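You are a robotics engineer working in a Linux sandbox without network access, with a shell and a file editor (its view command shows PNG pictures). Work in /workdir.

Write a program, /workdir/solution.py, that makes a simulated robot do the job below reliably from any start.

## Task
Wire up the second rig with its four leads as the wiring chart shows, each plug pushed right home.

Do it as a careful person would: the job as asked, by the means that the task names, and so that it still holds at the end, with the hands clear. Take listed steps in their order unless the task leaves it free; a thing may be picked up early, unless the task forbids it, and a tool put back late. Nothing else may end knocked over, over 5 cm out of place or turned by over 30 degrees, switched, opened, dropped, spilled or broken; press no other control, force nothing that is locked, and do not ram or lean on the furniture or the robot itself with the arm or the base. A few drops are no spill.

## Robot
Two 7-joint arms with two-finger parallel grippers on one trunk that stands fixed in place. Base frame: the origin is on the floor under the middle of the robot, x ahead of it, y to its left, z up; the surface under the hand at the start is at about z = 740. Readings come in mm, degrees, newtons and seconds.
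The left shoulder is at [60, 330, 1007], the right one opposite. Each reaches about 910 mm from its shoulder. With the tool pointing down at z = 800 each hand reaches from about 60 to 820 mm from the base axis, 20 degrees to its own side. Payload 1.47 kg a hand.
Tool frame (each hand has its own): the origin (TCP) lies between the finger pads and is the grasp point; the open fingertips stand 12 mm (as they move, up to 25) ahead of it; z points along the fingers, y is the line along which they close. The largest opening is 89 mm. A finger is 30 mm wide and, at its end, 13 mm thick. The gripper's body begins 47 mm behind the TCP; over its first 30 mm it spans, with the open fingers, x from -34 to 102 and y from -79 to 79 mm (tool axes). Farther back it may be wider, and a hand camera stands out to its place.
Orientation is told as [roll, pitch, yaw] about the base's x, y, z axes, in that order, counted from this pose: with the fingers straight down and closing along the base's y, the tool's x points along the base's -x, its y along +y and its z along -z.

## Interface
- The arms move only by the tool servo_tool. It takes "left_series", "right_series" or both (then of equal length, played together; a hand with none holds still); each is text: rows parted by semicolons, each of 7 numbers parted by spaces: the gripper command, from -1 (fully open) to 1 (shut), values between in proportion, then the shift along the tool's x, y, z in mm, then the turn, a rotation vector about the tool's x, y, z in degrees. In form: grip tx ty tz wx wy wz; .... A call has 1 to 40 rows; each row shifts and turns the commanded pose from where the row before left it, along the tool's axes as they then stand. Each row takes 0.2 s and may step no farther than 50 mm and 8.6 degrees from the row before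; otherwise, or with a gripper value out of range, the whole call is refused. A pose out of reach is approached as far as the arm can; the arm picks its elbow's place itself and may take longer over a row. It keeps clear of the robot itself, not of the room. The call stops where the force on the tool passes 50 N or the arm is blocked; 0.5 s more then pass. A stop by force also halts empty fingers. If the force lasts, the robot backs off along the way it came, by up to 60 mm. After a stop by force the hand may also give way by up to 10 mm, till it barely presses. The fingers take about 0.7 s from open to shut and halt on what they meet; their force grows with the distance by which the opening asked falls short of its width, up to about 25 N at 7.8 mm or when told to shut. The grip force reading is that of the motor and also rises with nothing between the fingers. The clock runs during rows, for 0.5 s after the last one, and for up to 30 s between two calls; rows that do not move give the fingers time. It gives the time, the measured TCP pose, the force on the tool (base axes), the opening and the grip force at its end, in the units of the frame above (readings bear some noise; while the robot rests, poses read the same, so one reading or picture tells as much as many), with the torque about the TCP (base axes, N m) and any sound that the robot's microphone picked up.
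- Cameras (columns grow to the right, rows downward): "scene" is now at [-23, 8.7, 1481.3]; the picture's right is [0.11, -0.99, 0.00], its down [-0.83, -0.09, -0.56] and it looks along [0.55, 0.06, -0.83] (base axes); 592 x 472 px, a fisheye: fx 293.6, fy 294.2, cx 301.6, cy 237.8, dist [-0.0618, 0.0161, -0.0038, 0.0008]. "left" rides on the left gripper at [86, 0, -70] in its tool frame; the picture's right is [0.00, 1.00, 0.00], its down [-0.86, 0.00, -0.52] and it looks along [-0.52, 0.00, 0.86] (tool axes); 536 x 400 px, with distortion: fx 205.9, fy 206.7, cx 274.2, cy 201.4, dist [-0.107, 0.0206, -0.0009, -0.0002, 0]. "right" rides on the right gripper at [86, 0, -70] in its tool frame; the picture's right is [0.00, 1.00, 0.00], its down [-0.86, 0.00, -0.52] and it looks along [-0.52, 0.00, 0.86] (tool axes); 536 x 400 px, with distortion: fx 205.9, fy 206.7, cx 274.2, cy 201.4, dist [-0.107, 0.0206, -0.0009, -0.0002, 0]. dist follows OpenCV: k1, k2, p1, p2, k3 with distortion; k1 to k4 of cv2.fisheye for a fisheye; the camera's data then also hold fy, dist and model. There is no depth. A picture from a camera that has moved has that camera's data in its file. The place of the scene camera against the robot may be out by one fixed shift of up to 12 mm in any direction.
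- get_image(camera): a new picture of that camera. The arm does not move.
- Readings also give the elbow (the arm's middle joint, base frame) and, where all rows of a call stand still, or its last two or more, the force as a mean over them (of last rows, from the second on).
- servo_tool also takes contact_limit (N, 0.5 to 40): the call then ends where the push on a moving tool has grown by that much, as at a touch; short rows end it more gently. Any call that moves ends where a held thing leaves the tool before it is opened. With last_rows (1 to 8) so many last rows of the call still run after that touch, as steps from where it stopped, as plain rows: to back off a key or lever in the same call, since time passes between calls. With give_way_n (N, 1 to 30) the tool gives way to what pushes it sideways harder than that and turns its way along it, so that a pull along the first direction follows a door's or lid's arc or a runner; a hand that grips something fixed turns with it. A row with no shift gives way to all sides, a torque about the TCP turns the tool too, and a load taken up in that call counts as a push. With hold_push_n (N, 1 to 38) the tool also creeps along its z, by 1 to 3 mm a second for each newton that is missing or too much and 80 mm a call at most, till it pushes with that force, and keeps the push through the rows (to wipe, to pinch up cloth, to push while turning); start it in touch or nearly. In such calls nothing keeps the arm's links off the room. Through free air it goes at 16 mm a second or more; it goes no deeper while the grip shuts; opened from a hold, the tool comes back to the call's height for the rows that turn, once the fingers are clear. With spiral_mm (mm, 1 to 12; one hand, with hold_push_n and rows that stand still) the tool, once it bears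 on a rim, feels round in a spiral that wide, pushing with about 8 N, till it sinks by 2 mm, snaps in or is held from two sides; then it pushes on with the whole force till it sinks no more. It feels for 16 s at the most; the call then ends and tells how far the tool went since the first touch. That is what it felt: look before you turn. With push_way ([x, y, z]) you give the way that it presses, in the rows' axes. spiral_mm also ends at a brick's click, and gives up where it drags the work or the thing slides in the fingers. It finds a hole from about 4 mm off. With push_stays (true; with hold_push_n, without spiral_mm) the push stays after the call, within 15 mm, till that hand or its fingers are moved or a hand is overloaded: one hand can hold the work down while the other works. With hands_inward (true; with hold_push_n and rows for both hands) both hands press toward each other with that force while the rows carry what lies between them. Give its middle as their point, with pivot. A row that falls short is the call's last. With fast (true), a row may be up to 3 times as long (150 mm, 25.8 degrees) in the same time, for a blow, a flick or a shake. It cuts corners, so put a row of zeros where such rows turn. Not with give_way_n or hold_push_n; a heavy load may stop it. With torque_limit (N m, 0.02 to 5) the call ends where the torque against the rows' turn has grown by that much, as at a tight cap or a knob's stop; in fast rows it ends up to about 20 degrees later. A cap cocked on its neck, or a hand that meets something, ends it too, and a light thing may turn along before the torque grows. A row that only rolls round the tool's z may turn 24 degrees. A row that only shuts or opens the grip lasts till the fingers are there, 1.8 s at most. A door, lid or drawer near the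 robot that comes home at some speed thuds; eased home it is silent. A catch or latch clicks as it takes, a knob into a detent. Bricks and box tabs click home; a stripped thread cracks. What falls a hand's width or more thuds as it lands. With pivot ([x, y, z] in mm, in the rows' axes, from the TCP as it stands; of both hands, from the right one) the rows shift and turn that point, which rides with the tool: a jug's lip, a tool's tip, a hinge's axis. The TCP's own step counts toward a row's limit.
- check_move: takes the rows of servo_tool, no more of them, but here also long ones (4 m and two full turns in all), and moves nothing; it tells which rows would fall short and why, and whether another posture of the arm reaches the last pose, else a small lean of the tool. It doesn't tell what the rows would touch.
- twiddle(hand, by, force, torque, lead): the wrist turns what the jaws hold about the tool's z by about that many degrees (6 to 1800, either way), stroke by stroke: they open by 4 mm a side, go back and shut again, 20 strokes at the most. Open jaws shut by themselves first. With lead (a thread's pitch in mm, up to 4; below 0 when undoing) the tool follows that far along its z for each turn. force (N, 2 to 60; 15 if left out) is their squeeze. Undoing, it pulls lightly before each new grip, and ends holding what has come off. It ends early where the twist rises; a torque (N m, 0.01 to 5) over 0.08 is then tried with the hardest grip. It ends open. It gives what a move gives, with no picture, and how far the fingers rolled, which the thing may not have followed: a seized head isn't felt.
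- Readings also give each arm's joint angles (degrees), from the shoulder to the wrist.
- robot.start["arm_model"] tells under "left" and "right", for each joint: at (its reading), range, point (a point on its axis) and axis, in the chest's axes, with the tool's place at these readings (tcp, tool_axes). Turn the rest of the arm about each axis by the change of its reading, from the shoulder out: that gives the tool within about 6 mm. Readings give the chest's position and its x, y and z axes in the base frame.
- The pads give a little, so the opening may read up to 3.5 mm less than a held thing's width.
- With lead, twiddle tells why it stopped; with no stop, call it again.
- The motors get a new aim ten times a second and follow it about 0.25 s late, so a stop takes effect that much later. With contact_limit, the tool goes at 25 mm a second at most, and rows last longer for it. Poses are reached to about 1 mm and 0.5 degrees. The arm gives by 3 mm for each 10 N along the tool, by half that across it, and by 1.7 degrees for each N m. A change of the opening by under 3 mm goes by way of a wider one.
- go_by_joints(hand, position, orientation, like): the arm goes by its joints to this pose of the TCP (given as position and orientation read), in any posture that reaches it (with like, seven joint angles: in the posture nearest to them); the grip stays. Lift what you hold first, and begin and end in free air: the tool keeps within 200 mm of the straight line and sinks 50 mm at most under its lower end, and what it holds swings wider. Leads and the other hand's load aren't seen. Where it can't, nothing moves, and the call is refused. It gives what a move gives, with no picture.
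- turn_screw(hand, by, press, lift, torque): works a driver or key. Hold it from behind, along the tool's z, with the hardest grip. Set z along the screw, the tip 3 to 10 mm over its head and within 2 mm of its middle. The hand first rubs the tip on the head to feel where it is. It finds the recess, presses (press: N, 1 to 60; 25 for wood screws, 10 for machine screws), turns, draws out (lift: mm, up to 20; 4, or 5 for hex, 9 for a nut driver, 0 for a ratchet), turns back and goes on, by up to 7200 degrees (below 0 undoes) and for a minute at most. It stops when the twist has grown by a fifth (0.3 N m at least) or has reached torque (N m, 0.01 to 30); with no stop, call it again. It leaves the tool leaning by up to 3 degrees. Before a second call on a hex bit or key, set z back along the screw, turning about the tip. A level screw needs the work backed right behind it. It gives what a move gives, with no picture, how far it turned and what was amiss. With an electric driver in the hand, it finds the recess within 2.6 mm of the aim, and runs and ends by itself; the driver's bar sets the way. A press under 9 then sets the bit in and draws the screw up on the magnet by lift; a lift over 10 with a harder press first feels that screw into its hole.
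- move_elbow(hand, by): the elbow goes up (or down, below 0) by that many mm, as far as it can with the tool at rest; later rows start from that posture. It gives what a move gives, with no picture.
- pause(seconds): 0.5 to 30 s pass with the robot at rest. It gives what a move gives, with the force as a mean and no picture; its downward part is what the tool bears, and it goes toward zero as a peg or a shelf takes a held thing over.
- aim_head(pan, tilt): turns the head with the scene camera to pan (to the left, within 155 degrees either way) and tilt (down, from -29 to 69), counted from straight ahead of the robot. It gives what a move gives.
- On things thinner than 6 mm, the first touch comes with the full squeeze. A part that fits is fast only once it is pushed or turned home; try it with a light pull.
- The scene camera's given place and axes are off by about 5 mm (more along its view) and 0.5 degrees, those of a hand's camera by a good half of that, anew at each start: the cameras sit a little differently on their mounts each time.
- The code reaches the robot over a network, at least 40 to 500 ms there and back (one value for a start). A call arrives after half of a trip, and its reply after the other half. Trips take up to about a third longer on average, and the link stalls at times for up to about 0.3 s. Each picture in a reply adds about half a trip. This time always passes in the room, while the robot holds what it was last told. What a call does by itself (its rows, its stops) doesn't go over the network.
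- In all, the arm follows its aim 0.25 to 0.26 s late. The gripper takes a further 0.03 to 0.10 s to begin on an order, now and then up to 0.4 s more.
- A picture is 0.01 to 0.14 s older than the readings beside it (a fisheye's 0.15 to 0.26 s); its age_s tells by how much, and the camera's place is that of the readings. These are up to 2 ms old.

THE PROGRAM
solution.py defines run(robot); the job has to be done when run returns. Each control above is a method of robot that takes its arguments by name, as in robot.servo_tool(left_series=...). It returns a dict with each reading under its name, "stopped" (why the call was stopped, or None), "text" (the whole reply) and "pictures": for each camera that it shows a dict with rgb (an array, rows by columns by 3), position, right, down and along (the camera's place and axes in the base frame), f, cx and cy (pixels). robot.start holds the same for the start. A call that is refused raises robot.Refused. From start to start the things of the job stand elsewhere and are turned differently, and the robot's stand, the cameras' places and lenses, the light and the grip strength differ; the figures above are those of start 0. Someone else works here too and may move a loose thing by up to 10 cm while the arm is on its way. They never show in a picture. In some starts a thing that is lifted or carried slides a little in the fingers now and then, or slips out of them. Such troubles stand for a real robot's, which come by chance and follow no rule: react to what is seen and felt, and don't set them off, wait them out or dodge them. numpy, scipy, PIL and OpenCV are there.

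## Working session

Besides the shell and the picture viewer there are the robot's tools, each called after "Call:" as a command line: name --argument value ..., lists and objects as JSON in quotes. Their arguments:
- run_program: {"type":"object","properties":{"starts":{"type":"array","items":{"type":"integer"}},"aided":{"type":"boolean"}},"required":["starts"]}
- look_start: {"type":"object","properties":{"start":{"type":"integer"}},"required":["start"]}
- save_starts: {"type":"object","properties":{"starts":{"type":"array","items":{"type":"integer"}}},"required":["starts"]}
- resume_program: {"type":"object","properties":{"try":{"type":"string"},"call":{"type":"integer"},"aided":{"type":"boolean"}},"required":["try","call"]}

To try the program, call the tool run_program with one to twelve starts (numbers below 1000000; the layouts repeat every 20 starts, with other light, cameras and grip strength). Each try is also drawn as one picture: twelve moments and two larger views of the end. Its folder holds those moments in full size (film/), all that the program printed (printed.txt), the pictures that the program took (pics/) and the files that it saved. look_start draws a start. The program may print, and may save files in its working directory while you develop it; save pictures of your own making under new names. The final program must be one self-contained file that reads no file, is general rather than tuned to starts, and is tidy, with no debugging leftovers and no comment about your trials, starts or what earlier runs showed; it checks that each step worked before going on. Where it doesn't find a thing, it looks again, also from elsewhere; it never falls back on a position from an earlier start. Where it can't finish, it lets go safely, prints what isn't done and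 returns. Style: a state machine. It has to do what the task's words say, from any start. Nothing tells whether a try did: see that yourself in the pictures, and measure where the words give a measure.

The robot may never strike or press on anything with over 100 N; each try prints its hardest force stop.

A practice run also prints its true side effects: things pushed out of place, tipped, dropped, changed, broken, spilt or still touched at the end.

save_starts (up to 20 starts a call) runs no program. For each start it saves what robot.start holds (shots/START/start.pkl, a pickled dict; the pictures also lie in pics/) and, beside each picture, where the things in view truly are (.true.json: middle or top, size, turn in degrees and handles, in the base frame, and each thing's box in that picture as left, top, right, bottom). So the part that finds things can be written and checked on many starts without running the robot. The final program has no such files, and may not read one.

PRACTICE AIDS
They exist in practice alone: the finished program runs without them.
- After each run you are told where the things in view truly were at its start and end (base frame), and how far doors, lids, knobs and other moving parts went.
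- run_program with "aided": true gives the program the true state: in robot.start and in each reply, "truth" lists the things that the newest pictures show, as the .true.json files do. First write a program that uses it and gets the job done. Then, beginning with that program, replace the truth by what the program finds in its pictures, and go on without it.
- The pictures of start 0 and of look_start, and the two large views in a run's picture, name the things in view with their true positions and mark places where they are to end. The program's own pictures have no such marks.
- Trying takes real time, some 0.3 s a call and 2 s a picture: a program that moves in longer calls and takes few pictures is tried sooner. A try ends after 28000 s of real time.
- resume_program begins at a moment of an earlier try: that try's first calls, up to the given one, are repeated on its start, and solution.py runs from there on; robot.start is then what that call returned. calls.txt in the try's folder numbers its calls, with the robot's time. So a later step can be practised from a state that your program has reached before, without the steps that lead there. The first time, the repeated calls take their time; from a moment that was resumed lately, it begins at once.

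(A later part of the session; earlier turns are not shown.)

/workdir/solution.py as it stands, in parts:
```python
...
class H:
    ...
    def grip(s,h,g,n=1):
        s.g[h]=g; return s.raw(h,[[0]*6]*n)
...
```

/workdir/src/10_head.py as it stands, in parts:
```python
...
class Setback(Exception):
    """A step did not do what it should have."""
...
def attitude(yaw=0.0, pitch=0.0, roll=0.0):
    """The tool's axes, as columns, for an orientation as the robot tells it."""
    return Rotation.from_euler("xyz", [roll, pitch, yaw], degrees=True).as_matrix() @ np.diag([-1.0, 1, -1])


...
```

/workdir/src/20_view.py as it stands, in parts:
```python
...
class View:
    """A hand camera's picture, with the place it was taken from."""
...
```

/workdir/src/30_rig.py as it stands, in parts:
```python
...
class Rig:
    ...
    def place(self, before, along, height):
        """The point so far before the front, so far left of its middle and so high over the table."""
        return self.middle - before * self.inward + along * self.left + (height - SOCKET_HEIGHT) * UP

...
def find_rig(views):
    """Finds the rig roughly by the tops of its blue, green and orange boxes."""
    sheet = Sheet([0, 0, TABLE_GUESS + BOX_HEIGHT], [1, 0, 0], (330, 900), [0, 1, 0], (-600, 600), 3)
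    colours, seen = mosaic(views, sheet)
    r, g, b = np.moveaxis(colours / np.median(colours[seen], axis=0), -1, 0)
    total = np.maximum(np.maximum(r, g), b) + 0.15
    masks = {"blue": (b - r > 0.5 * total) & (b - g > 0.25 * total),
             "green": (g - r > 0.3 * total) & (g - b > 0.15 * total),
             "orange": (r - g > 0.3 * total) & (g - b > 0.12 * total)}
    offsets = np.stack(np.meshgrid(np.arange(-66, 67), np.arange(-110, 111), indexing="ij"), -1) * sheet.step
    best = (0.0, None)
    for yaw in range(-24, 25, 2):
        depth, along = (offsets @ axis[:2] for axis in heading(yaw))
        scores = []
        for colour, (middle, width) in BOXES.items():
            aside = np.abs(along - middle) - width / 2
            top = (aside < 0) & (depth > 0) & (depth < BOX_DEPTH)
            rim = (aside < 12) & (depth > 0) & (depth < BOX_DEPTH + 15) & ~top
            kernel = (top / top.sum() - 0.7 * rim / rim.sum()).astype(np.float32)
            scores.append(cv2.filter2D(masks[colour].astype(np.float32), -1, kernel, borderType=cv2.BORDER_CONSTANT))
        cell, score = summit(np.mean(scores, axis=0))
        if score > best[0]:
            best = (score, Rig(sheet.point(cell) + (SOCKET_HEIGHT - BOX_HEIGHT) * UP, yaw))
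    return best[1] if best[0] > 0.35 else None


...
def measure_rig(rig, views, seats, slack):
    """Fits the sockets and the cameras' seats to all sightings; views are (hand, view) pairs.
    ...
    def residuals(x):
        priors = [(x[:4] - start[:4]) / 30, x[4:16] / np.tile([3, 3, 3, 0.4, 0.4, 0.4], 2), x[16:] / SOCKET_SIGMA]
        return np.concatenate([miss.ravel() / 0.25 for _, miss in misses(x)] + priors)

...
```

View /workdir/v/a.png

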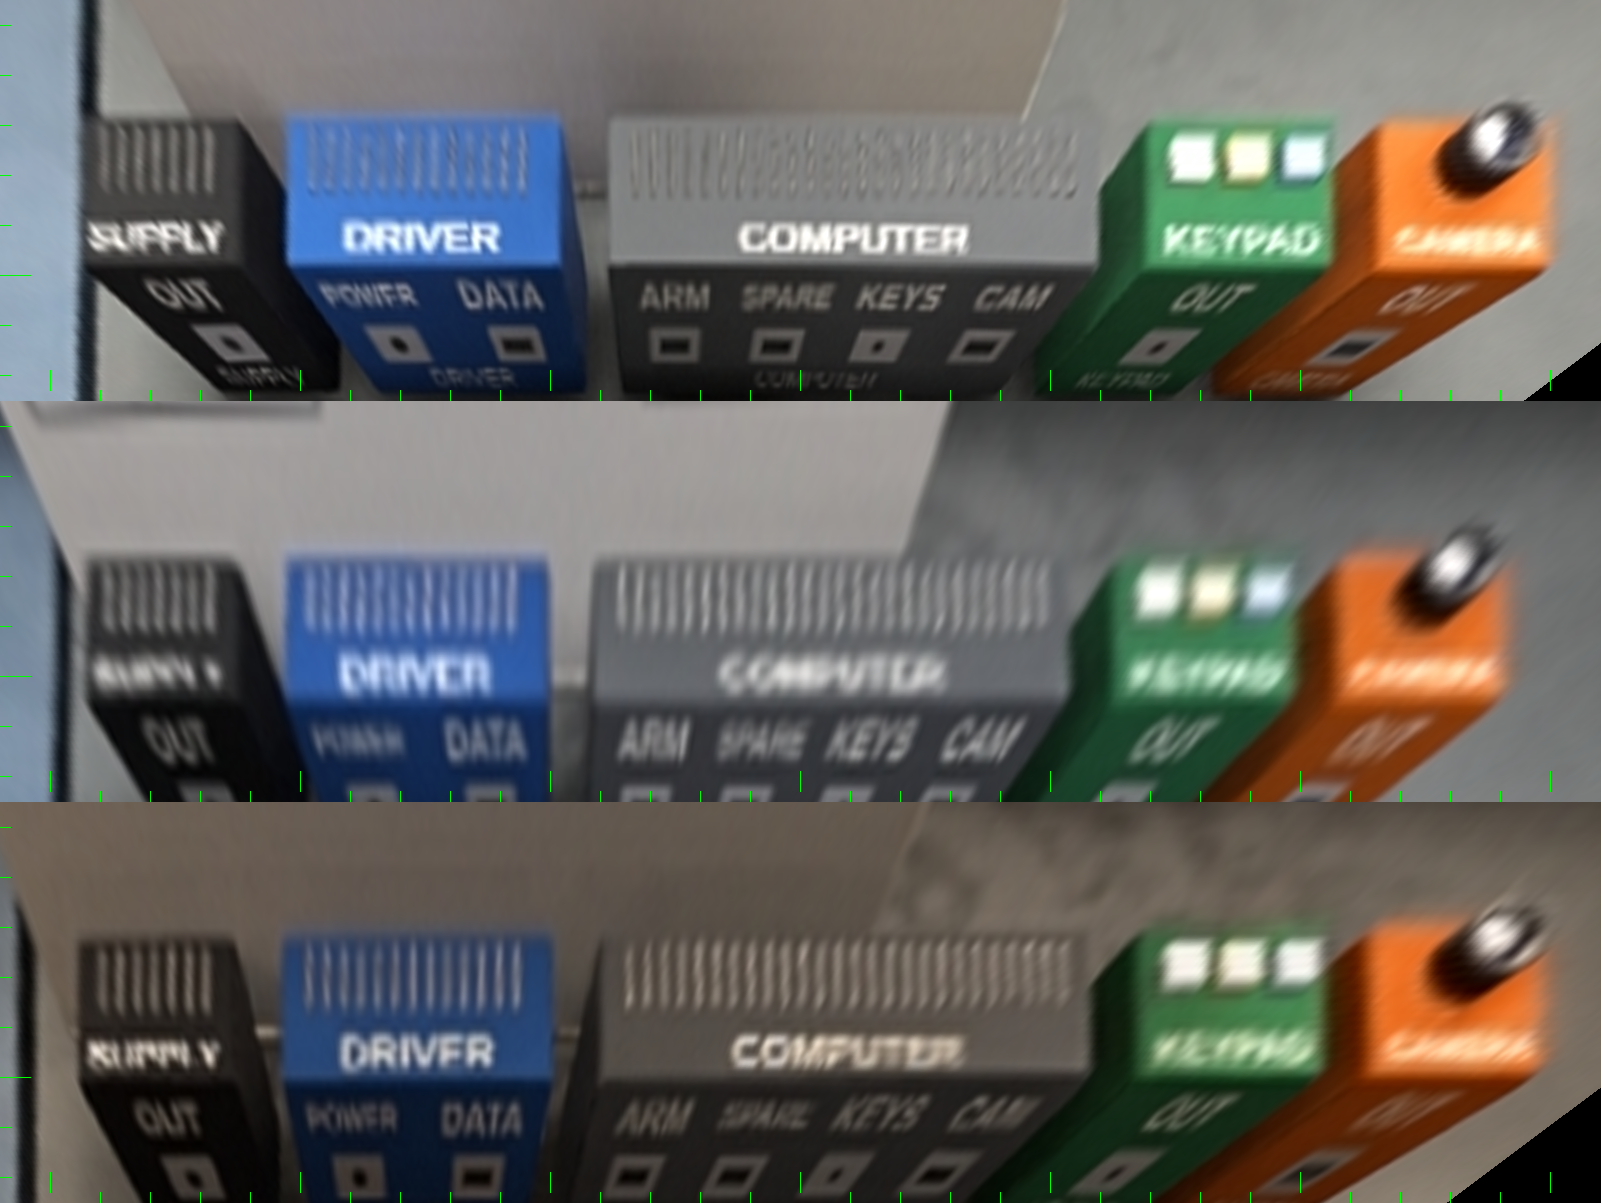

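```bash
cd /workdir; cat > src/60_arms.py <<'EOF'
# ---------------------------------------------------------------------------------------- the arms

class Arms:
    """Moves the hands to poses in the base frame and keeps the newest readings."""

    def __init__(self, robot):
        self.robot, self.reading, self.sounds = robot, dict(robot.start), []
        self.aim = {hand: self.pose(hand) for hand in HANDS}
        self.grip = dict.fromkeys(HANDS, -1.0)
        self.seats = {hand: np.zeros(6) for hand in HANDS}

    def pose(self, hand):
        roll, pitch, yaw = self.reading[f"{hand}_orientation"]
        return np.array(self.reading[f"{hand}_position"], float), attitude(yaw, pitch, roll)

    def opening(self, hand):
        return self.reading[f"{hand}_gripper_width"]

    def force(self, hand):
        return np.array(self.reading[f"{hand}_contact_force"], float)

    def look(self, hand):
        picture = self.robot.get_image(camera=hand)["pictures"][hand]
        return View(picture, *self.pose(hand), self.opening(hand), self.seats[hand])

    def set_opening(self, hand, opening):
        """Sets the opening that the next rows ask for; 0 squeezes."""
        self.grip[hand] = float(np.interp(opening, [0, 10.7, 17.8, 30.7, 44.9, 89], [1, 0.75, 0.6, 0.3, 0, -1]))

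    def series(self, hand, rows):
        return {f"{hand}_series": ";".join(" ".join(f"{v:.3f}" for v in (self.grip[hand], *row)) for row in rows)}

    def play(self, rows, **options):
        """Plays each hand's rows, the shorter list filled up with still ones."""
        count = max(map(len, rows.values()))
        for first in range(0, count, 40):
            series = {}
            for hand, steps in rows.items():
                series.update(self.series(hand, (list(steps) + [np.zeros(6)] * count)[first:min(first + 40, count)]))
            reply = self.robot.servo_tool(**series, **options)
            self.reading.update(reply)
            self.sounds += [line for line in reply["text"].splitlines() if line.startswith("heard")]
            if reply["stopped"]:
                self.aim.update({hand: self.pose(hand) for hand in rows})
                return reply["stopped"]
        return None

    def heard(self, sound):
        return any(sound in line for line in self.sounds)

    def hold_still(self, hand, count=2):
        self.play({hand: [np.zeros(6)] * count})

    def rows_to(self, hand, poses, speed, turn_speed=35):
        """Rows that lead through the poses, each leg eased in and out."""
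        (position, tool), rows = self.aim[hand], []
        for goal, goal_tool in poses:
            shift, turn = goal - position, Rotation.from_matrix(tool.T @ goal_tool).as_rotvec(degrees=True)
            count = int(max(np.linalg.norm(shift) / speed, np.linalg.norm(turn) / turn_speed) / 0.2 * 1.3) + 1
            weights = np.minimum(np.minimum(np.arange(count), np.arange(count)[::-1]) + 0.7, max(count / 5, 0.7))
            for share in weights / weights.sum():
                rows.append(np.concatenate([share * shift @ tool, share * turn]))
                tool = tool @ Rotation.from_rotvec(share * turn, degrees=True).as_matrix()
            position = goal
        return rows

    def move(self, paths, speed=200, **options):
        """Takes each hand through its list of (position, tool) poses; a hand that falls short is a setback."""
        rows = {hand: self.rows_to(hand, poses, speed) + [np.zeros(6)] for hand, poses in paths.items()}
        stopped = self.play(rows, **options)
        if stopped:
            raise Setback(f"a move was stopped: {stopped}")
        for hand, poses in paths.items():
            (goal, goal_tool), (position, tool) = poses[-1], self.pose(hand)
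            slant = Rotation.from_matrix(goal_tool.T @ tool)
            if np.linalg.norm(position - goal) > 8 or np.degrees(slant.magnitude()) > 4:
                self.aim[hand] = position, tool
                raise Setback(f"the {hand} hand fell short of its pose")
            # Where the hand comes to rest tells, with some scatter, where it is really aimed.
            self.aim[hand] = (goal + position) / 2, goal_tool @ Rotation.from_rotvec(slant.as_rotvec() / 2).as_matrix()

    def go(self, hand, position, tool, speed=200):
        self.move({hand: [(position, tool)]}, speed)

    def settle(self, hand, position, tool, tolerance, speed=60):
        """Goes to a pose, and again until the hand is within a tolerance given along each tool axis."""
        for _ in range(5):
            self.go(hand, position, tool, speed)
            if (np.abs((self.pose(hand)[0] - position) @ tool) <= tolerance).all():
                break

    def reaches(self, hand, poses):
        rows = self.rows_to(hand, poses, 400, 80)
        return "short" not in self.robot.check_move(**self.series(hand, rows[:40]))["text"]


EOF
python3 - <<'EOF'
s=open('/workdir/src/30_rig.py').read()
s=s.replace('''    offsets = np.stack(''','''    masks = {colour: cv2.morphologyEx(mask.astype(np.float32), cv2.MORPH_CLOSE, np.ones((9, 9)))
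             for colour, mask in masks.items()}
    offsets = np.stack(''')
s=s.replace("cv2.filter2D(masks[colour].astype(np.float32), -1","cv2.filter2D(masks[colour], -1")
s=s.replace("priors = [(x[:4] - start[:4]) / 30,","priors = [(x[:4] - start[:4]) / [30, 30, 5, 10],")
open('/workdir/src/30_rig.py','w').write(s)
EOF
cat > src/90_dev.py <<'EOF'
import pickle
def run(robot):
    arms=Arms(robot); data=[]
    def look(h):
        v=arms.look(h); data.append((h,v.picture,v.tcp,v.tool,v.opening)); return v
    arms.move({h:[(np.array([470.,180*s,1020]),attitude(0,-15))] for h,s in HANDS.items()})
    rig=find_rig([look(h) for h in HANDS]); views=[]
    for h,s in HANDS.items():
        o='left' if h=='right' else 'right'
        arms.go(o,np.array([400.,-380*s,980]),attitude())
        for k,(al,yaw,pitch,roll,phi,D) in enumerate([(150,0,-30,0,28,200),(50,0,-25,22,28,185),(150,32,-25,0,28,175),(150,0,-3,0,33,190),(150,-32,-25,0,28,175),(215,0,-25,-22,28,185)]):
            tool=attitude(rig.yaw+s*yaw,pitch,s*roll)
            p=rig.place(0,s*al,26)-tool@(D*np.array([-np.sin(np.radians(phi)),0,np.cos(np.radians(phi))])+[86,0,-70])
            arms.go(h,p,tool); views.append((h,look(h)))
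            if k==0 and h=='left': rig,_=measure_rig(rig,views,dict(arms.seats),20)
    arms.go('right',np.array([400.,-380,980]),attitude())
    arms.move({h:[(rig.place(170,150*s,230),attitude(rig.yaw))] for h,s in HANDS.items()})
    for h in HANDS: look(h)
    pickle.dump(data,open('data.pkl','wb'))
EOF
cat src/*.py > solution.py
```

```text
(no output)
```

Call:
run_program --starts '[0,11,14,16,24,25]'

```text
start 0: the program ran to its end; ended at 50 s after 33 calls; force stops 0; side effects: none; picture: runs/008_start0/film.png
truly, at the start (base frame, mm): red lead middle [373.0, 129.0, 743.0]; red plug middle [485.0, 136.0, 746.0], turned -102.0 degrees; red plug middle [473.0, 77.0, 746.0], turned -102.0 degrees; blue lead middle [382.0, 228.0, 742.0]; blue plug middle [494.0, 239.0, 745.0], turned -100.0 degrees; blue plug middle [483.0, 180.0, 745.0], turned -100.0 degrees; yellow lead middle [428.0, -238.0, 743.0]; yellow plug middle [505.0, -155.0, 746.0], turned -58.0 degrees; yellow plug middle [537.0, -206.0, 746.0], turned -58.0 degrees; white lead middle [350.0, -3.0, 742.0]; white plug middle [461.0, 11.0, 745.0], turned -98.0 degrees; white plug middle [452.0, -48.0, 745.0], turned -98.0 degrees; servo carton middle [365.0, 480.0, 750.0], turned -93.0 degrees; camera carton middle [445.0, 480.0, 748.0], turned -90.0 degrees; bearing carton middle [525.0, 480.0, 748.0], turned -86.0 degrees
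truly, at the end (base frame, mm): red lead middle [373.0, 129.0, 743.0]; red plug middle [485.0, 136.0, 746.0], turned -102.0 degrees; red plug middle [473.0, 77.0, 746.0], turned -102.0 degrees; blue lead middle [382.0, 228.0, 742.0]; blue plug middle [494.0, 239.0, 745.0], turned -100.0 degrees; blue plug middle [483.0, 180.0, 745.0], turned -100.0 degrees; yellow lead middle [428.0, -238.0, 743.0]; yellow plug middle [505.0, -155.0, 746.0], turned -58.0 degrees; yellow plug middle [537.0, -206.0, 746.0], turned -58.0 degrees; white lead middle [350.0, -3.0, 742.0]; white plug middle [461.0, 11.0, 745.0], turned -98.0 degrees; white plug middle [452.0, -48.0, 745.0], turned -98.0 degrees; servo carton middle [365.0, 480.0, 750.0], turned -93.0 degrees; camera carton middle [445.0, 480.0, 748.0], turned -90.0 degrees; wiring chart middle [761.0, 84.0, 864.0], turned -92.0 degrees; bearing carton middle [525.0, 480.0, 748.0], turned -86.0 degrees
truly, parts that move: brown mailer right inner wall turns from 90 (shut) to 0 (open) degrees: -0 at the start, -0 to -0 on the way, -0 at the end

start 11: the program ran to its end; ended at 51 s after 33 calls; force stops 0; side effects: none; picture: runs/008_start11/film.png
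truly, at the start (base frame, mm): red lead middle [344.0, 113.0, 743.0]; red plug middle [450.0, 86.0, 746.0], turned -117.0 degrees; red plug middle [426.0, 34.0, 746.0], turned -120.0 degrees; blue lead middle [396.0, 160.0, 743.0]; blue plug middle [502.0, 196.0, 745.0], turned -87.0 degrees; blue plug middle [506.0, 136.0, 745.0], turned -89.0 degrees; yellow lead middle [353.0, -212.0, 743.0]; yellow plug middle [462.0, -241.0, 746.0], turned -120.0 degrees; yellow plug middle [433.0, -293.0, 746.0], turned -118.0 degrees; white lead middle [343.0, -157.0, 743.0]; white plug middle [435.0, -95.0, 745.0], turned -70.0 degrees; white plug middle [455.0, -151.0, 745.0], turned -72.0 degrees
truly, at the end (base frame, mm): red lead middle [344.0, 113.0, 743.0]; red plug middle [450.0, 86.0, 746.0], turned -117.0 degrees; red plug middle [426.0, 34.0, 746.0], turned -120.0 degrees; blue lead middle [396.0, 160.0, 743.0]; blue plug middle [502.0, 196.0, 745.0], turned -87.0 degrees; blue plug middle [506.0, 136.0, 745.0], turned -89.0 degrees; yellow lead middle [353.0, -212.0, 743.0]; yellow plug middle [462.0, -241.0, 746.0], turned -120.0 degrees; yellow plug middle [433.0, -293.0, 746.0], turned -118.0 degrees; white lead middle [343.0, -157.0, 743.0]; white plug middle [435.0, -95.0, 745.0], turned -70.0 degrees; white plug middle [455.0, -151.0, 745.0], turned -72.0 degrees; servo carton middle [365.0, 430.0, 750.0], turned -93.0 degrees; camera carton middle [445.0, 430.0, 748.0], turned -90.0 degrees; bearing carton middle [525.0, 430.0, 748.0], turned -86.0 degrees; wiring chart middle [763.0, 57.0, 864.0], turned -87.0 degrees
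truly, parts that move: brown mailer right inner wall turns from 90 (shut) to 0 (open) degrees: -0 at the start, -0 to -0 on the way, -0 at the end; brown mailer right wall top turns from 90 (shut) to 0 (open) degrees: -0 at the start, -0 to -0 on the way, -0 at the end

start 14: the program ran to its end; ended at 46 s after 33 calls; force stops 0; side effects: none; picture: runs/008_start14/film.png
truly, at the start (base frame, mm): red lead middle [375.0, 35.0, 744.0]; red plug middle [460.0, 114.0, 746.0], turned -63.0 degrees; red plug middle [482.0, 56.0, 746.0], turned -61.0 degrees; blue lead middle [291.0, 191.0, 738.0]; blue plug middle [402.0, 208.0, 745.0], turned -97.0 degrees; blue plug middle [395.0, 149.0, 745.0], turned -97.0 degrees; yellow lead middle [366.0, -67.0, 747.0]; yellow plug middle [469.0, -108.0, 746.0], turned -129.0 degrees; yellow plug middle [439.0, -158.0, 746.0], turned -126.0 degrees; white lead middle [388.0, -64.0, 742.0]; white plug middle [474.0, 9.0, 745.0], turned -67.0 degrees; white plug middle [499.0, -46.0, 745.0], turned -65.0 degrees; thick disc middle [452.0, -482.0, 746.0], turned -30.0 degrees; thick disc middle [542.0, -482.0, 746.0], turned -70.0 degrees
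truly, at the end (base frame, mm): red lead middle [375.0, 35.0, 744.0]; red plug middle [460.0, 114.0, 746.0], turned -63.0 degrees; red plug middle [482.0, 56.0, 746.0], turned -61.0 degrees; blue lead middle [291.0, 191.0, 738.0]; blue plug middle [402.0, 208.0, 745.0], turned -97.0 degrees; blue plug middle [395.0, 149.0, 745.0], turned -97.0 degrees; yellow lead middle [366.0, -67.0, 747.0]; yellow plug middle [469.0, -108.0, 746.0], turned -129.0 degrees; yellow plug middle [439.0, -158.0, 746.0], turned -126.0 degrees; white lead middle [388.0, -64.0, 742.0]; white plug middle [474.0, 9.0, 745.0], turned -67.0 degrees; white plug middle [499.0, -46.0, 745.0], turned -65.0 degrees; servo carton middle [415.0, 480.0, 750.0], turned -93.0 degrees; camera carton middle [495.0, 480.0, 748.0], turned -90.0 degrees; bearing carton middle [575.0, 480.0, 748.0], turned -86.0 degrees; wiring chart middle [815.0, 141.0, 864.0], turned -90.0 degrees
truly, parts that move: brown mailer right inner wall turns from 90 (shut) to 0 (open) degrees: -0 at the start, -0 to -0 on the way, -0 at the end; brown mailer right outer wall turns from 90 (shut) to 0 (open) degrees: -0 at the start, -0 to -0 on the way, -0 at the end

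start 16: the program ran to its end; ended at 40 s after 33 calls; force stops 0; side effects: none; picture: runs/008_start16/film.png
truly, at the start (base frame, mm): red lead middle [429.0, 61.0, 743.0]; red plug middle [532.0, 21.0, 746.0], turned -123.0 degrees; red plug middle [498.0, -27.0, 746.0], turned -128.0 degrees; blue lead middle [453.0, 160.0, 743.0]; blue plug middle [540.0, 231.0, 745.0], turned -64.0 degrees; blue plug middle [563.0, 176.0, 745.0], turned -67.0 degrees; yellow lead middle [447.0, -250.0, 743.0]; yellow plug middle [559.0, -225.0, 746.0], turned -93.0 degrees; yellow plug middle [556.0, -285.0, 746.0], turned -93.0 degrees; white lead middle [408.0, -146.0, 742.0]; white plug middle [500.0, -83.0, 745.0], turned -71.0 degrees; white plug middle [520.0, -139.0, 745.0], turned -71.0 degrees; servo carton middle [415.0, 430.0, 750.0], turned -93.0 degrees; camera carton middle [495.0, 430.0, 748.0], turned -90.0 degrees; thick disc middle [452.0, -532.0, 746.0], turned -30.0 degrees; bearing carton middle [575.0, 430.0, 748.0], turned -86.0 degrees
truly, at the end (base frame, mm): red lead middle [429.0, 61.0, 743.0]; red plug middle [532.0, 21.0, 746.0], turned -123.0 degrees; red plug middle [498.0, -27.0, 746.0], turned -128.0 degrees; blue lead middle [453.0, 160.0, 743.0]; blue plug middle [540.0, 231.0, 745.0], turned -64.0 degrees; blue plug middle [563.0, 176.0, 745.0], turned -67.0 degrees; yellow lead middle [447.0, -250.0, 743.0]; yellow plug middle [559.0, -225.0, 746.0], turned -93.0 degrees; yellow plug middle [556.0, -285.0, 746.0], turned -93.0 degrees; white lead middle [408.0, -146.0, 742.0]; white plug middle [500.0, -83.0, 745.0], turned -71.0 degrees; white plug middle [520.0, -139.0, 745.0], turned -71.0 degrees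; wiring chart middle [796.0, 125.0, 864.0], turned -90.0 degrees; servo carton middle [415.0, 430.0, 750.0], turned -93.0 degrees; camera carton middle [495.0, 430.0, 748.0], turned -90.0 degrees; bearing carton middle [575.0, 430.0, 748.0], turned -86.0 degrees
truly, parts that move: brown mailer right inner wall turns from 90 (shut) to 0 (open) degrees: -0 at the start, -0 to -0 on the way, -0 at the end

start 24: the program ran to its end; ended at 44 s after 33 calls; force stops 0; side effects: none; picture: runs/008_start24/film.png
truly, at the start (base frame, mm): red lead middle [398.0, 91.0, 743.0]; red plug middle [476.0, 171.0, 746.0], turned -60.0 degrees; red plug middle [506.0, 119.0, 746.0], turned -60.0 degrees; blue lead middle [407.0, 390.0, 742.0]; blue plug middle [517.0, 370.0, 745.0], turned -116.0 degrees; blue plug middle [490.0, 316.0, 745.0], turned -116.0 degrees; yellow lead middle [412.0, -205.0, 743.0]; yellow plug middle [486.0, -118.0, 746.0], turned -55.0 degrees; yellow plug middle [520.0, -167.0, 746.0], turned -55.0 degrees; white lead middle [348.0, -54.0, 742.0]; white plug middle [447.0, -4.0, 745.0], turned -79.0 degrees; white plug middle [459.0, -63.0, 745.0], turned -79.0 degrees; wiring chart middle [746.0, 225.0, 864.0], turned -90.0 degrees
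truly, at the end (base frame, mm): red lead middle [398.0, 91.0, 743.0]; red plug middle [476.0, 171.0, 746.0], turned -60.0 degrees; red plug middle [506.0, 119.0, 746.0], turned -60.0 degrees; blue lead middle [407.0, 390.0, 742.0]; blue plug middle [517.0, 370.0, 745.0], turned -116.0 degrees; blue plug middle [490.0, 316.0, 745.0], turned -116.0 degrees; yellow lead middle [412.0, -205.0, 743.0]; yellow plug middle [486.0, -118.0, 746.0], turned -55.0 degrees; yellow plug middle [520.0, -167.0, 746.0], turned -55.0 degrees; white lead middle [348.0, -54.0, 742.0]; white plug middle [447.0, -4.0, 745.0], turned -79.0 degrees; white plug middle [459.0, -63.0, 745.0], turned -79.0 degrees; servo carton middle [365.0, 530.0, 750.0], turned -93.0 degrees; wiring chart middle [746.0, 225.0, 864.0], turned -90.0 degrees; camera carton middle [445.0, 530.0, 748.0], turned -90.0 degrees; bearing carton middle [525.0, 530.0, 748.0], turned -86.0 degrees
truly, parts that move: brown mailer right inner wall turns from 90 (shut) to 0 (open) degrees: -0 at the start, -0 to -0 on the way, -0 at the end

start 25: the program ran to its end; ended at 42 s after 33 calls; force stops 0; side effects: none; picture: runs/008_start25/film.png
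truly, at the start (base frame, mm): red lead middle [357.0, -47.0, 742.0]; red plug middle [469.0, -33.0, 746.0], turned -99.0 degrees; red plug middle [460.0, -92.0, 746.0], turned -99.0 degrees; blue lead middle [424.0, 142.0, 742.0]; blue plug middle [530.0, 179.0, 745.0], turned -86.0 degrees; blue plug middle [534.0, 119.0, 745.0], turned -86.0 degrees; yellow lead middle [457.0, -276.0, 743.0]; yellow plug middle [533.0, -192.0, 746.0], turned -57.0 degrees; yellow plug middle [566.0, -242.0, 746.0], turned -57.0 degrees; white lead middle [453.0, -58.0, 744.0]; white plug middle [564.0, -70.0, 745.0], turned -115.0 degrees; white plug middle [539.0, -124.0, 745.0], turned -115.0 degrees; servo carton middle [415.0, 430.0, 750.0], turned -93.0 degrees; camera carton middle [495.0, 430.0, 748.0], turned -90.0 degrees; bearing carton middle [575.0, 430.0, 748.0], turned -86.0 degrees; wiring chart middle [803.0, 104.0, 864.0], turned -91.0 degrees
truly, at the end (base frame, mm): red lead middle [357.0, -47.0, 742.0]; red plug middle [469.0, -33.0, 746.0], turned -99.0 degrees; red plug middle [460.0, -92.0, 746.0], turned -99.0 degrees; blue lead middle [424.0, 142.0, 742.0]; blue plug middle [530.0, 179.0, 745.0], turned -86.0 degrees; blue plug middle [534.0, 119.0, 745.0], turned -86.0 degrees; yellow lead middle [457.0, -276.0, 743.0]; yellow plug middle [533.0, -192.0, 746.0], turned -57.0 degrees; yellow plug middle [566.0, -242.0, 746.0], turned -57.0 degrees; white lead middle [453.0, -58.0, 744.0]; white plug middle [564.0, -70.0, 745.0], turned -115.0 degrees; white plug middle [539.0, -124.0, 745.0], turned -115.0 degrees; servo carton middle [415.0, 430.0, 750.0], turned -93.0 degrees; wiring chart middle [803.0, 104.0, 864.0], turned -91.0 degrees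; camera carton middle [495.0, 430.0, 748.0], turned -90.0 degrees; bearing carton middle [575.0, 430.0, 748.0], turned -86.0 degrees
truly, parts that move: brown mailer right inner wall turns from 90 (shut) to 0 (open) degrees: -0 at the start, -0 to -0 on the way, -0 at the end; brown mailer right outer wall turns from 90 (shut) to 0 (open) degrees: -0 at the start, -0 to -0 on the way, -0 at the end
```

```bash
cd /workdir && ls && ls src runs && cat src/10_head.py src/20_view.py src/30_rig.py
```

```text
base.py
geo.py
lg.py
mont.py
pics
runs
shots
solution.py
src
start0
t1.py
tl.py
v
runs:
002_start5
003_start0
004_start0
005_start0
006_start1
006_start10
006_start2
006_start3
006_start4
006_start5
006_start6
006_start7
006_start8
006_start9
007_start0
008_start0
008_start11
008_start14
008_start16
008_start24
008_start25

src:
10_head.py
20_view.py
30_rig.py
60_arms.py
90_dev.py
"""Wires up the second rig: eight plugs of four leads go into the sockets that the chart names.

The hand cameras first measure the sockets, and with them their own seats on the hands. Then, plug
by plug, the table is mapped, a plug is chosen, gripped from above, carried level to its socket and
pushed until it snaps home. Units are mm, degrees and newtons, in the base frame.
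"""
import itertools
from dataclasses import dataclass

import cv2
import numpy as np
from scipy.optimize import least_squares, minimize
from scipy.spatial.transform import Rotation


@dataclass(frozen=True)
class Shape:
    """A kind of plug: its moulded body, its metal tip and the hole that takes it."""
    width: float
    height: float
    length: float
    tip: float
    hole: tuple

    @property
    def flat(self):
        return self.width > self.height


USB = Shape(17, 10, 26, 10, (13.5, 6))
BARREL = Shape(12, 12, 28, 9, (6.5, 6.5))
JACK = Shape(12, 12, 28, 13, (4.5, 4.5))

# The wiring chart, and the plugs on each lead.
CHART = {
    "red": ("supply OUT", "driver POWER"),
    "blue": ("driver DATA", "computer ARM"),
    "yellow": ("computer KEYS", "keypad OUT"),
    "white": ("computer CAM", "camera OUT"),
}
SHAPES = {"red": BARREL, "blue": USB, "yellow": JACK, "white": USB}

# The build of the rig, counted to the left along its front from the middle of the row of boxes.
PANEL = {
    "supply OUT": (262, BARREL), "driver POWER": (184, BARREL), "driver DATA": (128, USB),
    "computer ARM": (54, USB), "computer SPARE": (6, USB), "computer KEYS": (-42, JACK),
    "computer CAM": (-90, USB), "keypad OUT": (-174, JACK), "camera OUT": (-262, USB),
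}
BOXES = {"blue": (156, 108), "green": (-174, 72), "orange": (-262, 66)}
BOX_HEIGHT, BOX_DEPTH = 56, 60
SOCKET_HEIGHT = 26
PLATE = (23.5, 15.5)
TABLE_GUESS = 740

UP = np.array([0.0, 0.0, 1.0])
HANDS = {"left": 1, "right": -1}


class Setback(Exception):
    """A step did not do what it should have."""


def heading(yaw):
    """The level unit vectors along a yaw and to its left."""
    c, s = np.cos(np.radians(yaw)), np.sin(np.radians(yaw))
    return np.array([c, s, 0.0]), np.array([-s, c, 0.0])


def wrap(angle):
    return (angle + 180) % 360 - 180


def attitude(yaw=0.0, pitch=0.0, roll=0.0):
    """The tool's axes, as columns, for an orientation as the robot tells it."""
    return Rotation.from_euler("xyz", [roll, pitch, yaw], degrees=True).as_matrix() @ np.diag([-1.0, 1, -1])


def fingertip(opening):
    """How far the fingertips stand ahead of the TCP."""
    return float(np.interp(opening, [0, 18, 31, 45, 67, 89], [24.8, 25.2, 24.9, 23.6, 19.7, 12.3]))


# ---------------------------------------------------------------------------------------- cameras

class View:
    """A hand camera's picture, with the place it was taken from."""

    def __init__(self, picture, tcp, tool, opening, seat):
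        self.picture = picture
        self.rgb = np.asarray(picture["rgb"], np.float32)
        self.tcp, self.tool, self.opening = tcp, tool, opening
        self.reseat(seat)

    def reseat(self, seat):
        """Corrects the camera's given place by a shift and a turn in its own axes."""
        axes = np.array([self.picture[k] for k in ("right", "down", "along")], float)
        self.eye = np.asarray(self.picture["position"], float) + seat[:3] @ axes
        self.axes = Rotation.from_rotvec(seat[3:], degrees=True).as_matrix() @ axes

    def project(self, points):
        local = (points - self.eye) @ self.axes.T
        depth = np.maximum(local[..., 2], 1e-3)
        a, b = np.clip(local[..., 0] / depth, -3, 3), np.clip(local[..., 1] / depth, -3, 3)
        k1, k2, p1, p2, k3 = self.picture["dist"]
        r2 = a * a + b * b
        gain = 1 + r2 * (k1 + r2 * (k2 + r2 * k3))
        u = a * gain + 2 * p1 * a * b + p2 * (r2 + 2 * a * a)
        v = b * gain + 2 * p2 * a * b + p1 * (r2 + 2 * b * b)
        return np.stack([u * self.picture["f"] + self.picture["cx"],
                         v * self.picture["fy"] + self.picture["cy"]], -1)

    def unhidden(self, points):
        """Whether the line of sight to each point misses the hand's own fingers and body."""
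        eye = (self.eye - self.tcp) @ self.tool
        sight = (points - self.eye) @ self.tool
        forward = np.maximum(-sight[..., 0], 1e-3)
        near, far = (np.minimum((eye[0] - x) / forward, 1) for x in (17, -17))
        above_tips = fingertip(self.opening) + 2 - (eye[2] + near * sight[..., 2])
        beside = np.abs(eye[1] + near * sight[..., 1]) - self.opening / 2
        between = np.abs(eye[1] + far * sight[..., 1]) < self.opening / 2 - 1
        clear = (above_tips < 0) | (near >= 1) | between | (beside > 16 + 1.3 * above_tips)
        return clear & (forward < 2.1 * sight[..., 2])

    def sample(self, points):
        """The colours at a grid of points in space, and which of them are in sight."""
        pixels = self.project(points).astype(np.float32)
        colours = cv2.remap(self.rgb, pixels[..., 0], pixels[..., 1], cv2.INTER_CUBIC,
                            borderMode=cv2.BORDER_REPLICATE)
        inside = ((pixels > 1) & (pixels < np.array(self.rgb.shape[1::-1]) - 2)).all(-1)
        return np.maximum(colours, 0), inside & self.unhidden(points)


class Sheet:
    """A rectangular grid of points in space: the rows run along one axis, the columns along the other."""

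    def __init__(self, origin, row_axis, row_span, column_axis, column_span, step):
        self.origin, self.step = np.asarray(origin, float), step
        self.axes = np.array([row_axis, column_axis], float)
        self.low = np.array([row_span[0], column_span[0]], float)
        self.rows = np.arange(row_span[0], row_span[1] + step / 2, step)
        self.columns = np.arange(column_span[0], column_span[1] + step / 2, step)
        self.points = self.origin + self.rows[:, None, None] * self.axes[0] + self.columns[:, None] * self.axes[1]

    def point(self, cell):
        return self.origin + (self.low + np.asarray(cell) * self.step) @ self.axes

    def cell(self, points):
        return ((points - self.origin) @ self.axes.T - self.low) / self.step


def mosaic(views, sheet):
    """A sheet's colours, each from the nearest view that has it in sight, and which ones were seen."""
    colours = np.zeros(sheet.points.shape, np.float32)
    nearest = np.full(sheet.points.shape[:2], np.inf)
    for view in views:
        sampled, seen = view.sample(sheet.points)
        distance = np.linalg.norm(sheet.points - view.eye, axis=-1)
        better = seen & (distance < nearest)
        colours[better], nearest[better] = sampled[better], distance[better]
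    return colours, np.isfinite(nearest)


def summit(score):
    """The highest cell of a map, to a fraction of a cell, and its height."""
    row, column = np.unravel_index(np.argmax(score), score.shape)
    cell = np.array([row, column], float)
    for axis, line in enumerate((score[:, column], score[row])):
        i = int(cell[axis])
        if 0 < i < len(line) - 1:
            cell[axis] += (line[i + 1] - line[i - 1]) / (2 * max(2 * line[i] - line[i - 1] - line[i + 1], 1e-9))
    return cell, float(score[row, column])


# ---------------------------------------------------------------------------------------- the rig

class Rig:
    """The row of boxes: the middle of its front at the sockets' height, and its sockets."""

    def __init__(self, middle, yaw):
        self.middle, self.yaw = np.asarray(middle, float), yaw
        self.inward, self.left = heading(yaw)
        self.table = self.middle[2] - SOCKET_HEIGHT
        self.sockets = {name: self.middle + along * self.left for name, (along, _) in PANEL.items()}

    def place(self, before, along, height):
        """The point so far before the front, so far left of its middle and so high over the table."""
        return self.middle - before * self.inward + along * self.left + (height - SOCKET_HEIGHT) * UP

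    def before(self, points):
        return (self.middle - points) @ self.inward

    def along(self, points):
        return (points - self.middle) @ self.left


def find_rig(views):
    """Finds the rig roughly by the tops of its blue, green and orange boxes."""
    sheet = Sheet([0, 0, TABLE_GUESS + BOX_HEIGHT], [1, 0, 0], (330, 900), [0, 1, 0], (-600, 600), 3)
    colours, seen = mosaic(views, sheet)
    r, g, b = np.moveaxis(colours / np.median(colours[seen], axis=0), -1, 0)
    total = np.maximum(np.maximum(r, g), b) + 0.15
    masks = {"blue": (b - r > 0.5 * total) & (b - g > 0.25 * total),
             "green": (g - r > 0.3 * total) & (g - b > 0.15 * total),
             "orange": (r - g > 0.3 * total) & (g - b > 0.12 * total)}
    masks = {colour: cv2.morphologyEx(mask.astype(np.float32), cv2.MORPH_CLOSE, np.ones((9, 9)))
             for colour, mask in masks.items()}
    offsets = np.stack(np.meshgrid(np.arange(-66, 67), np.arange(-110, 111), indexing="ij"), -1) * sheet.step
    best = (0.0, None)
    for yaw in range(-24, 25, 2):
        depth, along = (offsets @ axis[:2] for axis in heading(yaw))
        scores = []
        for colour, (middle, width) in BOXES.items():
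            aside = np.abs(along - middle) - width / 2
            top = (aside < 0) & (depth > 0) & (depth < BOX_DEPTH)
            rim = (aside < 12) & (depth > 0) & (depth < BOX_DEPTH + 15) & ~top
            kernel = (top / top.sum() - 0.7 * rim / rim.sum()).astype(np.float32)
            scores.append(cv2.filter2D(masks[colour], -1, kernel, borderType=cv2.BORDER_CONSTANT))
        cell, score = summit(np.mean(scores, axis=0))
        if score > best[0]:
            best = (score, Rig(sheet.point(cell) + (SOCKET_HEIGHT - BOX_HEIGHT) * UP, yaw))
    return best[1] if best[0] > 0.35 else None


def soft_box(sheet, height, width):
    """A rectangle about a sheet's origin, with edges a millimetre wide."""
    return np.outer(np.clip(height / 2 - np.abs(sheet.rows) + 0.5, 0, 1),
                    np.clip(width / 2 - np.abs(sheet.columns) + 0.5, 0, 1))


def find_socket(view, rig, name, slack):
    """The pixel of a socket, found as a pale plate with a dark hole within slack mm of its place."""
    place, shape = rig.sockets[name], PANEL[name][1]
    sight = place - view.eye
    if sight @ rig.inward < 0.45 * np.linalg.norm(sight) or np.linalg.norm(sight) > 270:
        return None
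    high, wide, step = PLATE[1] / 2 + 3.25, PLATE[0] / 2 + 4.25, 1 / 3
    model = Sheet(place, UP, (-high, high), rig.left, (-wide, wide), step)
    if shape.flat:
        hole = soft_box(model, shape.hole[1], shape.hole[0])
    else:
        hole = np.clip(shape.hole[0] / 2 + 0.5 - np.hypot(model.rows[:, None], model.columns), 0, 1)
    template = cv2.GaussianBlur((soft_box(model, PLATE[1], PLATE[0]) - hole).astype(np.float32), (0, 0), 1.5)
    sheet = Sheet(place, UP, (-high - slack, high + slack), rig.left, (-wide - slack, wide + slack), step)
    colours, seen = view.sample(sheet.points)
    corner, score = summit(cv2.matchTemplate(colours.min(-1), template, cv2.TM_CCOEFF_NORMED))
    row, column = np.round(corner).astype(int)
    if score < 0.7 or not seen[row:row + template.shape[0], column:column + template.shape[1]].all():
        return None
    return view.project(sheet.point(corner + (np.array(template.shape) - 1) / 2))


def measure_rig(rig, views, seats, slack):
    """Fits the sockets and the cameras' seats to all sightings; views are (hand, view) pairs.

    Returns the measured rig and, for each socket, the number of sightings that agree with it.
    """
    names = list(PANEL)
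    sightings = []
    for hand, view in views:
        found = [(i, find_socket(view, rig, name, slack)) for i, name in enumerate(names)]
        found = [(i, pixel) for i, pixel in found if pixel is not None]
        if found:
            sightings.append((hand, view, [i for i, _ in found], np.array([pixel for _, pixel in found])))

    def unpack(x):
        fitted = Rig(x[:3], x[3])
        sockets = np.array(list(fitted.sockets.values())) + x[16:].reshape(-1, 3)
        return fitted, sockets, dict(zip(HANDS, x[4:16].reshape(2, 6)))

    def misses(x):
        _, sockets, trial = unpack(x)
        for hand, view, indices, pixels in sightings:
            view.reseat(trial[hand])
            yield indices, view.project(sockets[indices]) - pixels

    def residuals(x):
        priors = [(x[:4] - start[:4]) / [30, 30, 5, 10], x[4:16] / np.tile([3, 3, 3, 0.4, 0.4, 0.4], 2), x[16:] / SOCKET_SIGMA]
        return np.concatenate([miss.ravel() / 0.25 for _, miss in misses(x)] + priors)

    start = np.concatenate([rig.middle, [rig.yaw], *seats.values(), np.zeros(3 * len(names))])
    solution = least_squares(residuals, start, loss="soft_l1", f_scale=1.5).x
    fitted, sockets, trial = unpack(solution)
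    fitted.sockets = dict(zip(names, sockets))
    support = dict.fromkeys(names, 0)
    for indices, miss in misses(solution):
        for i, pixels in zip(indices, np.linalg.norm(miss, axis=1)):
            support[names[i]] += int(pixels < 1)
    seats.update(trial)
    for hand, view in views:
        view.reseat(seats[hand])
    return fitted, support

SOCKET_SIGMA = 5
```

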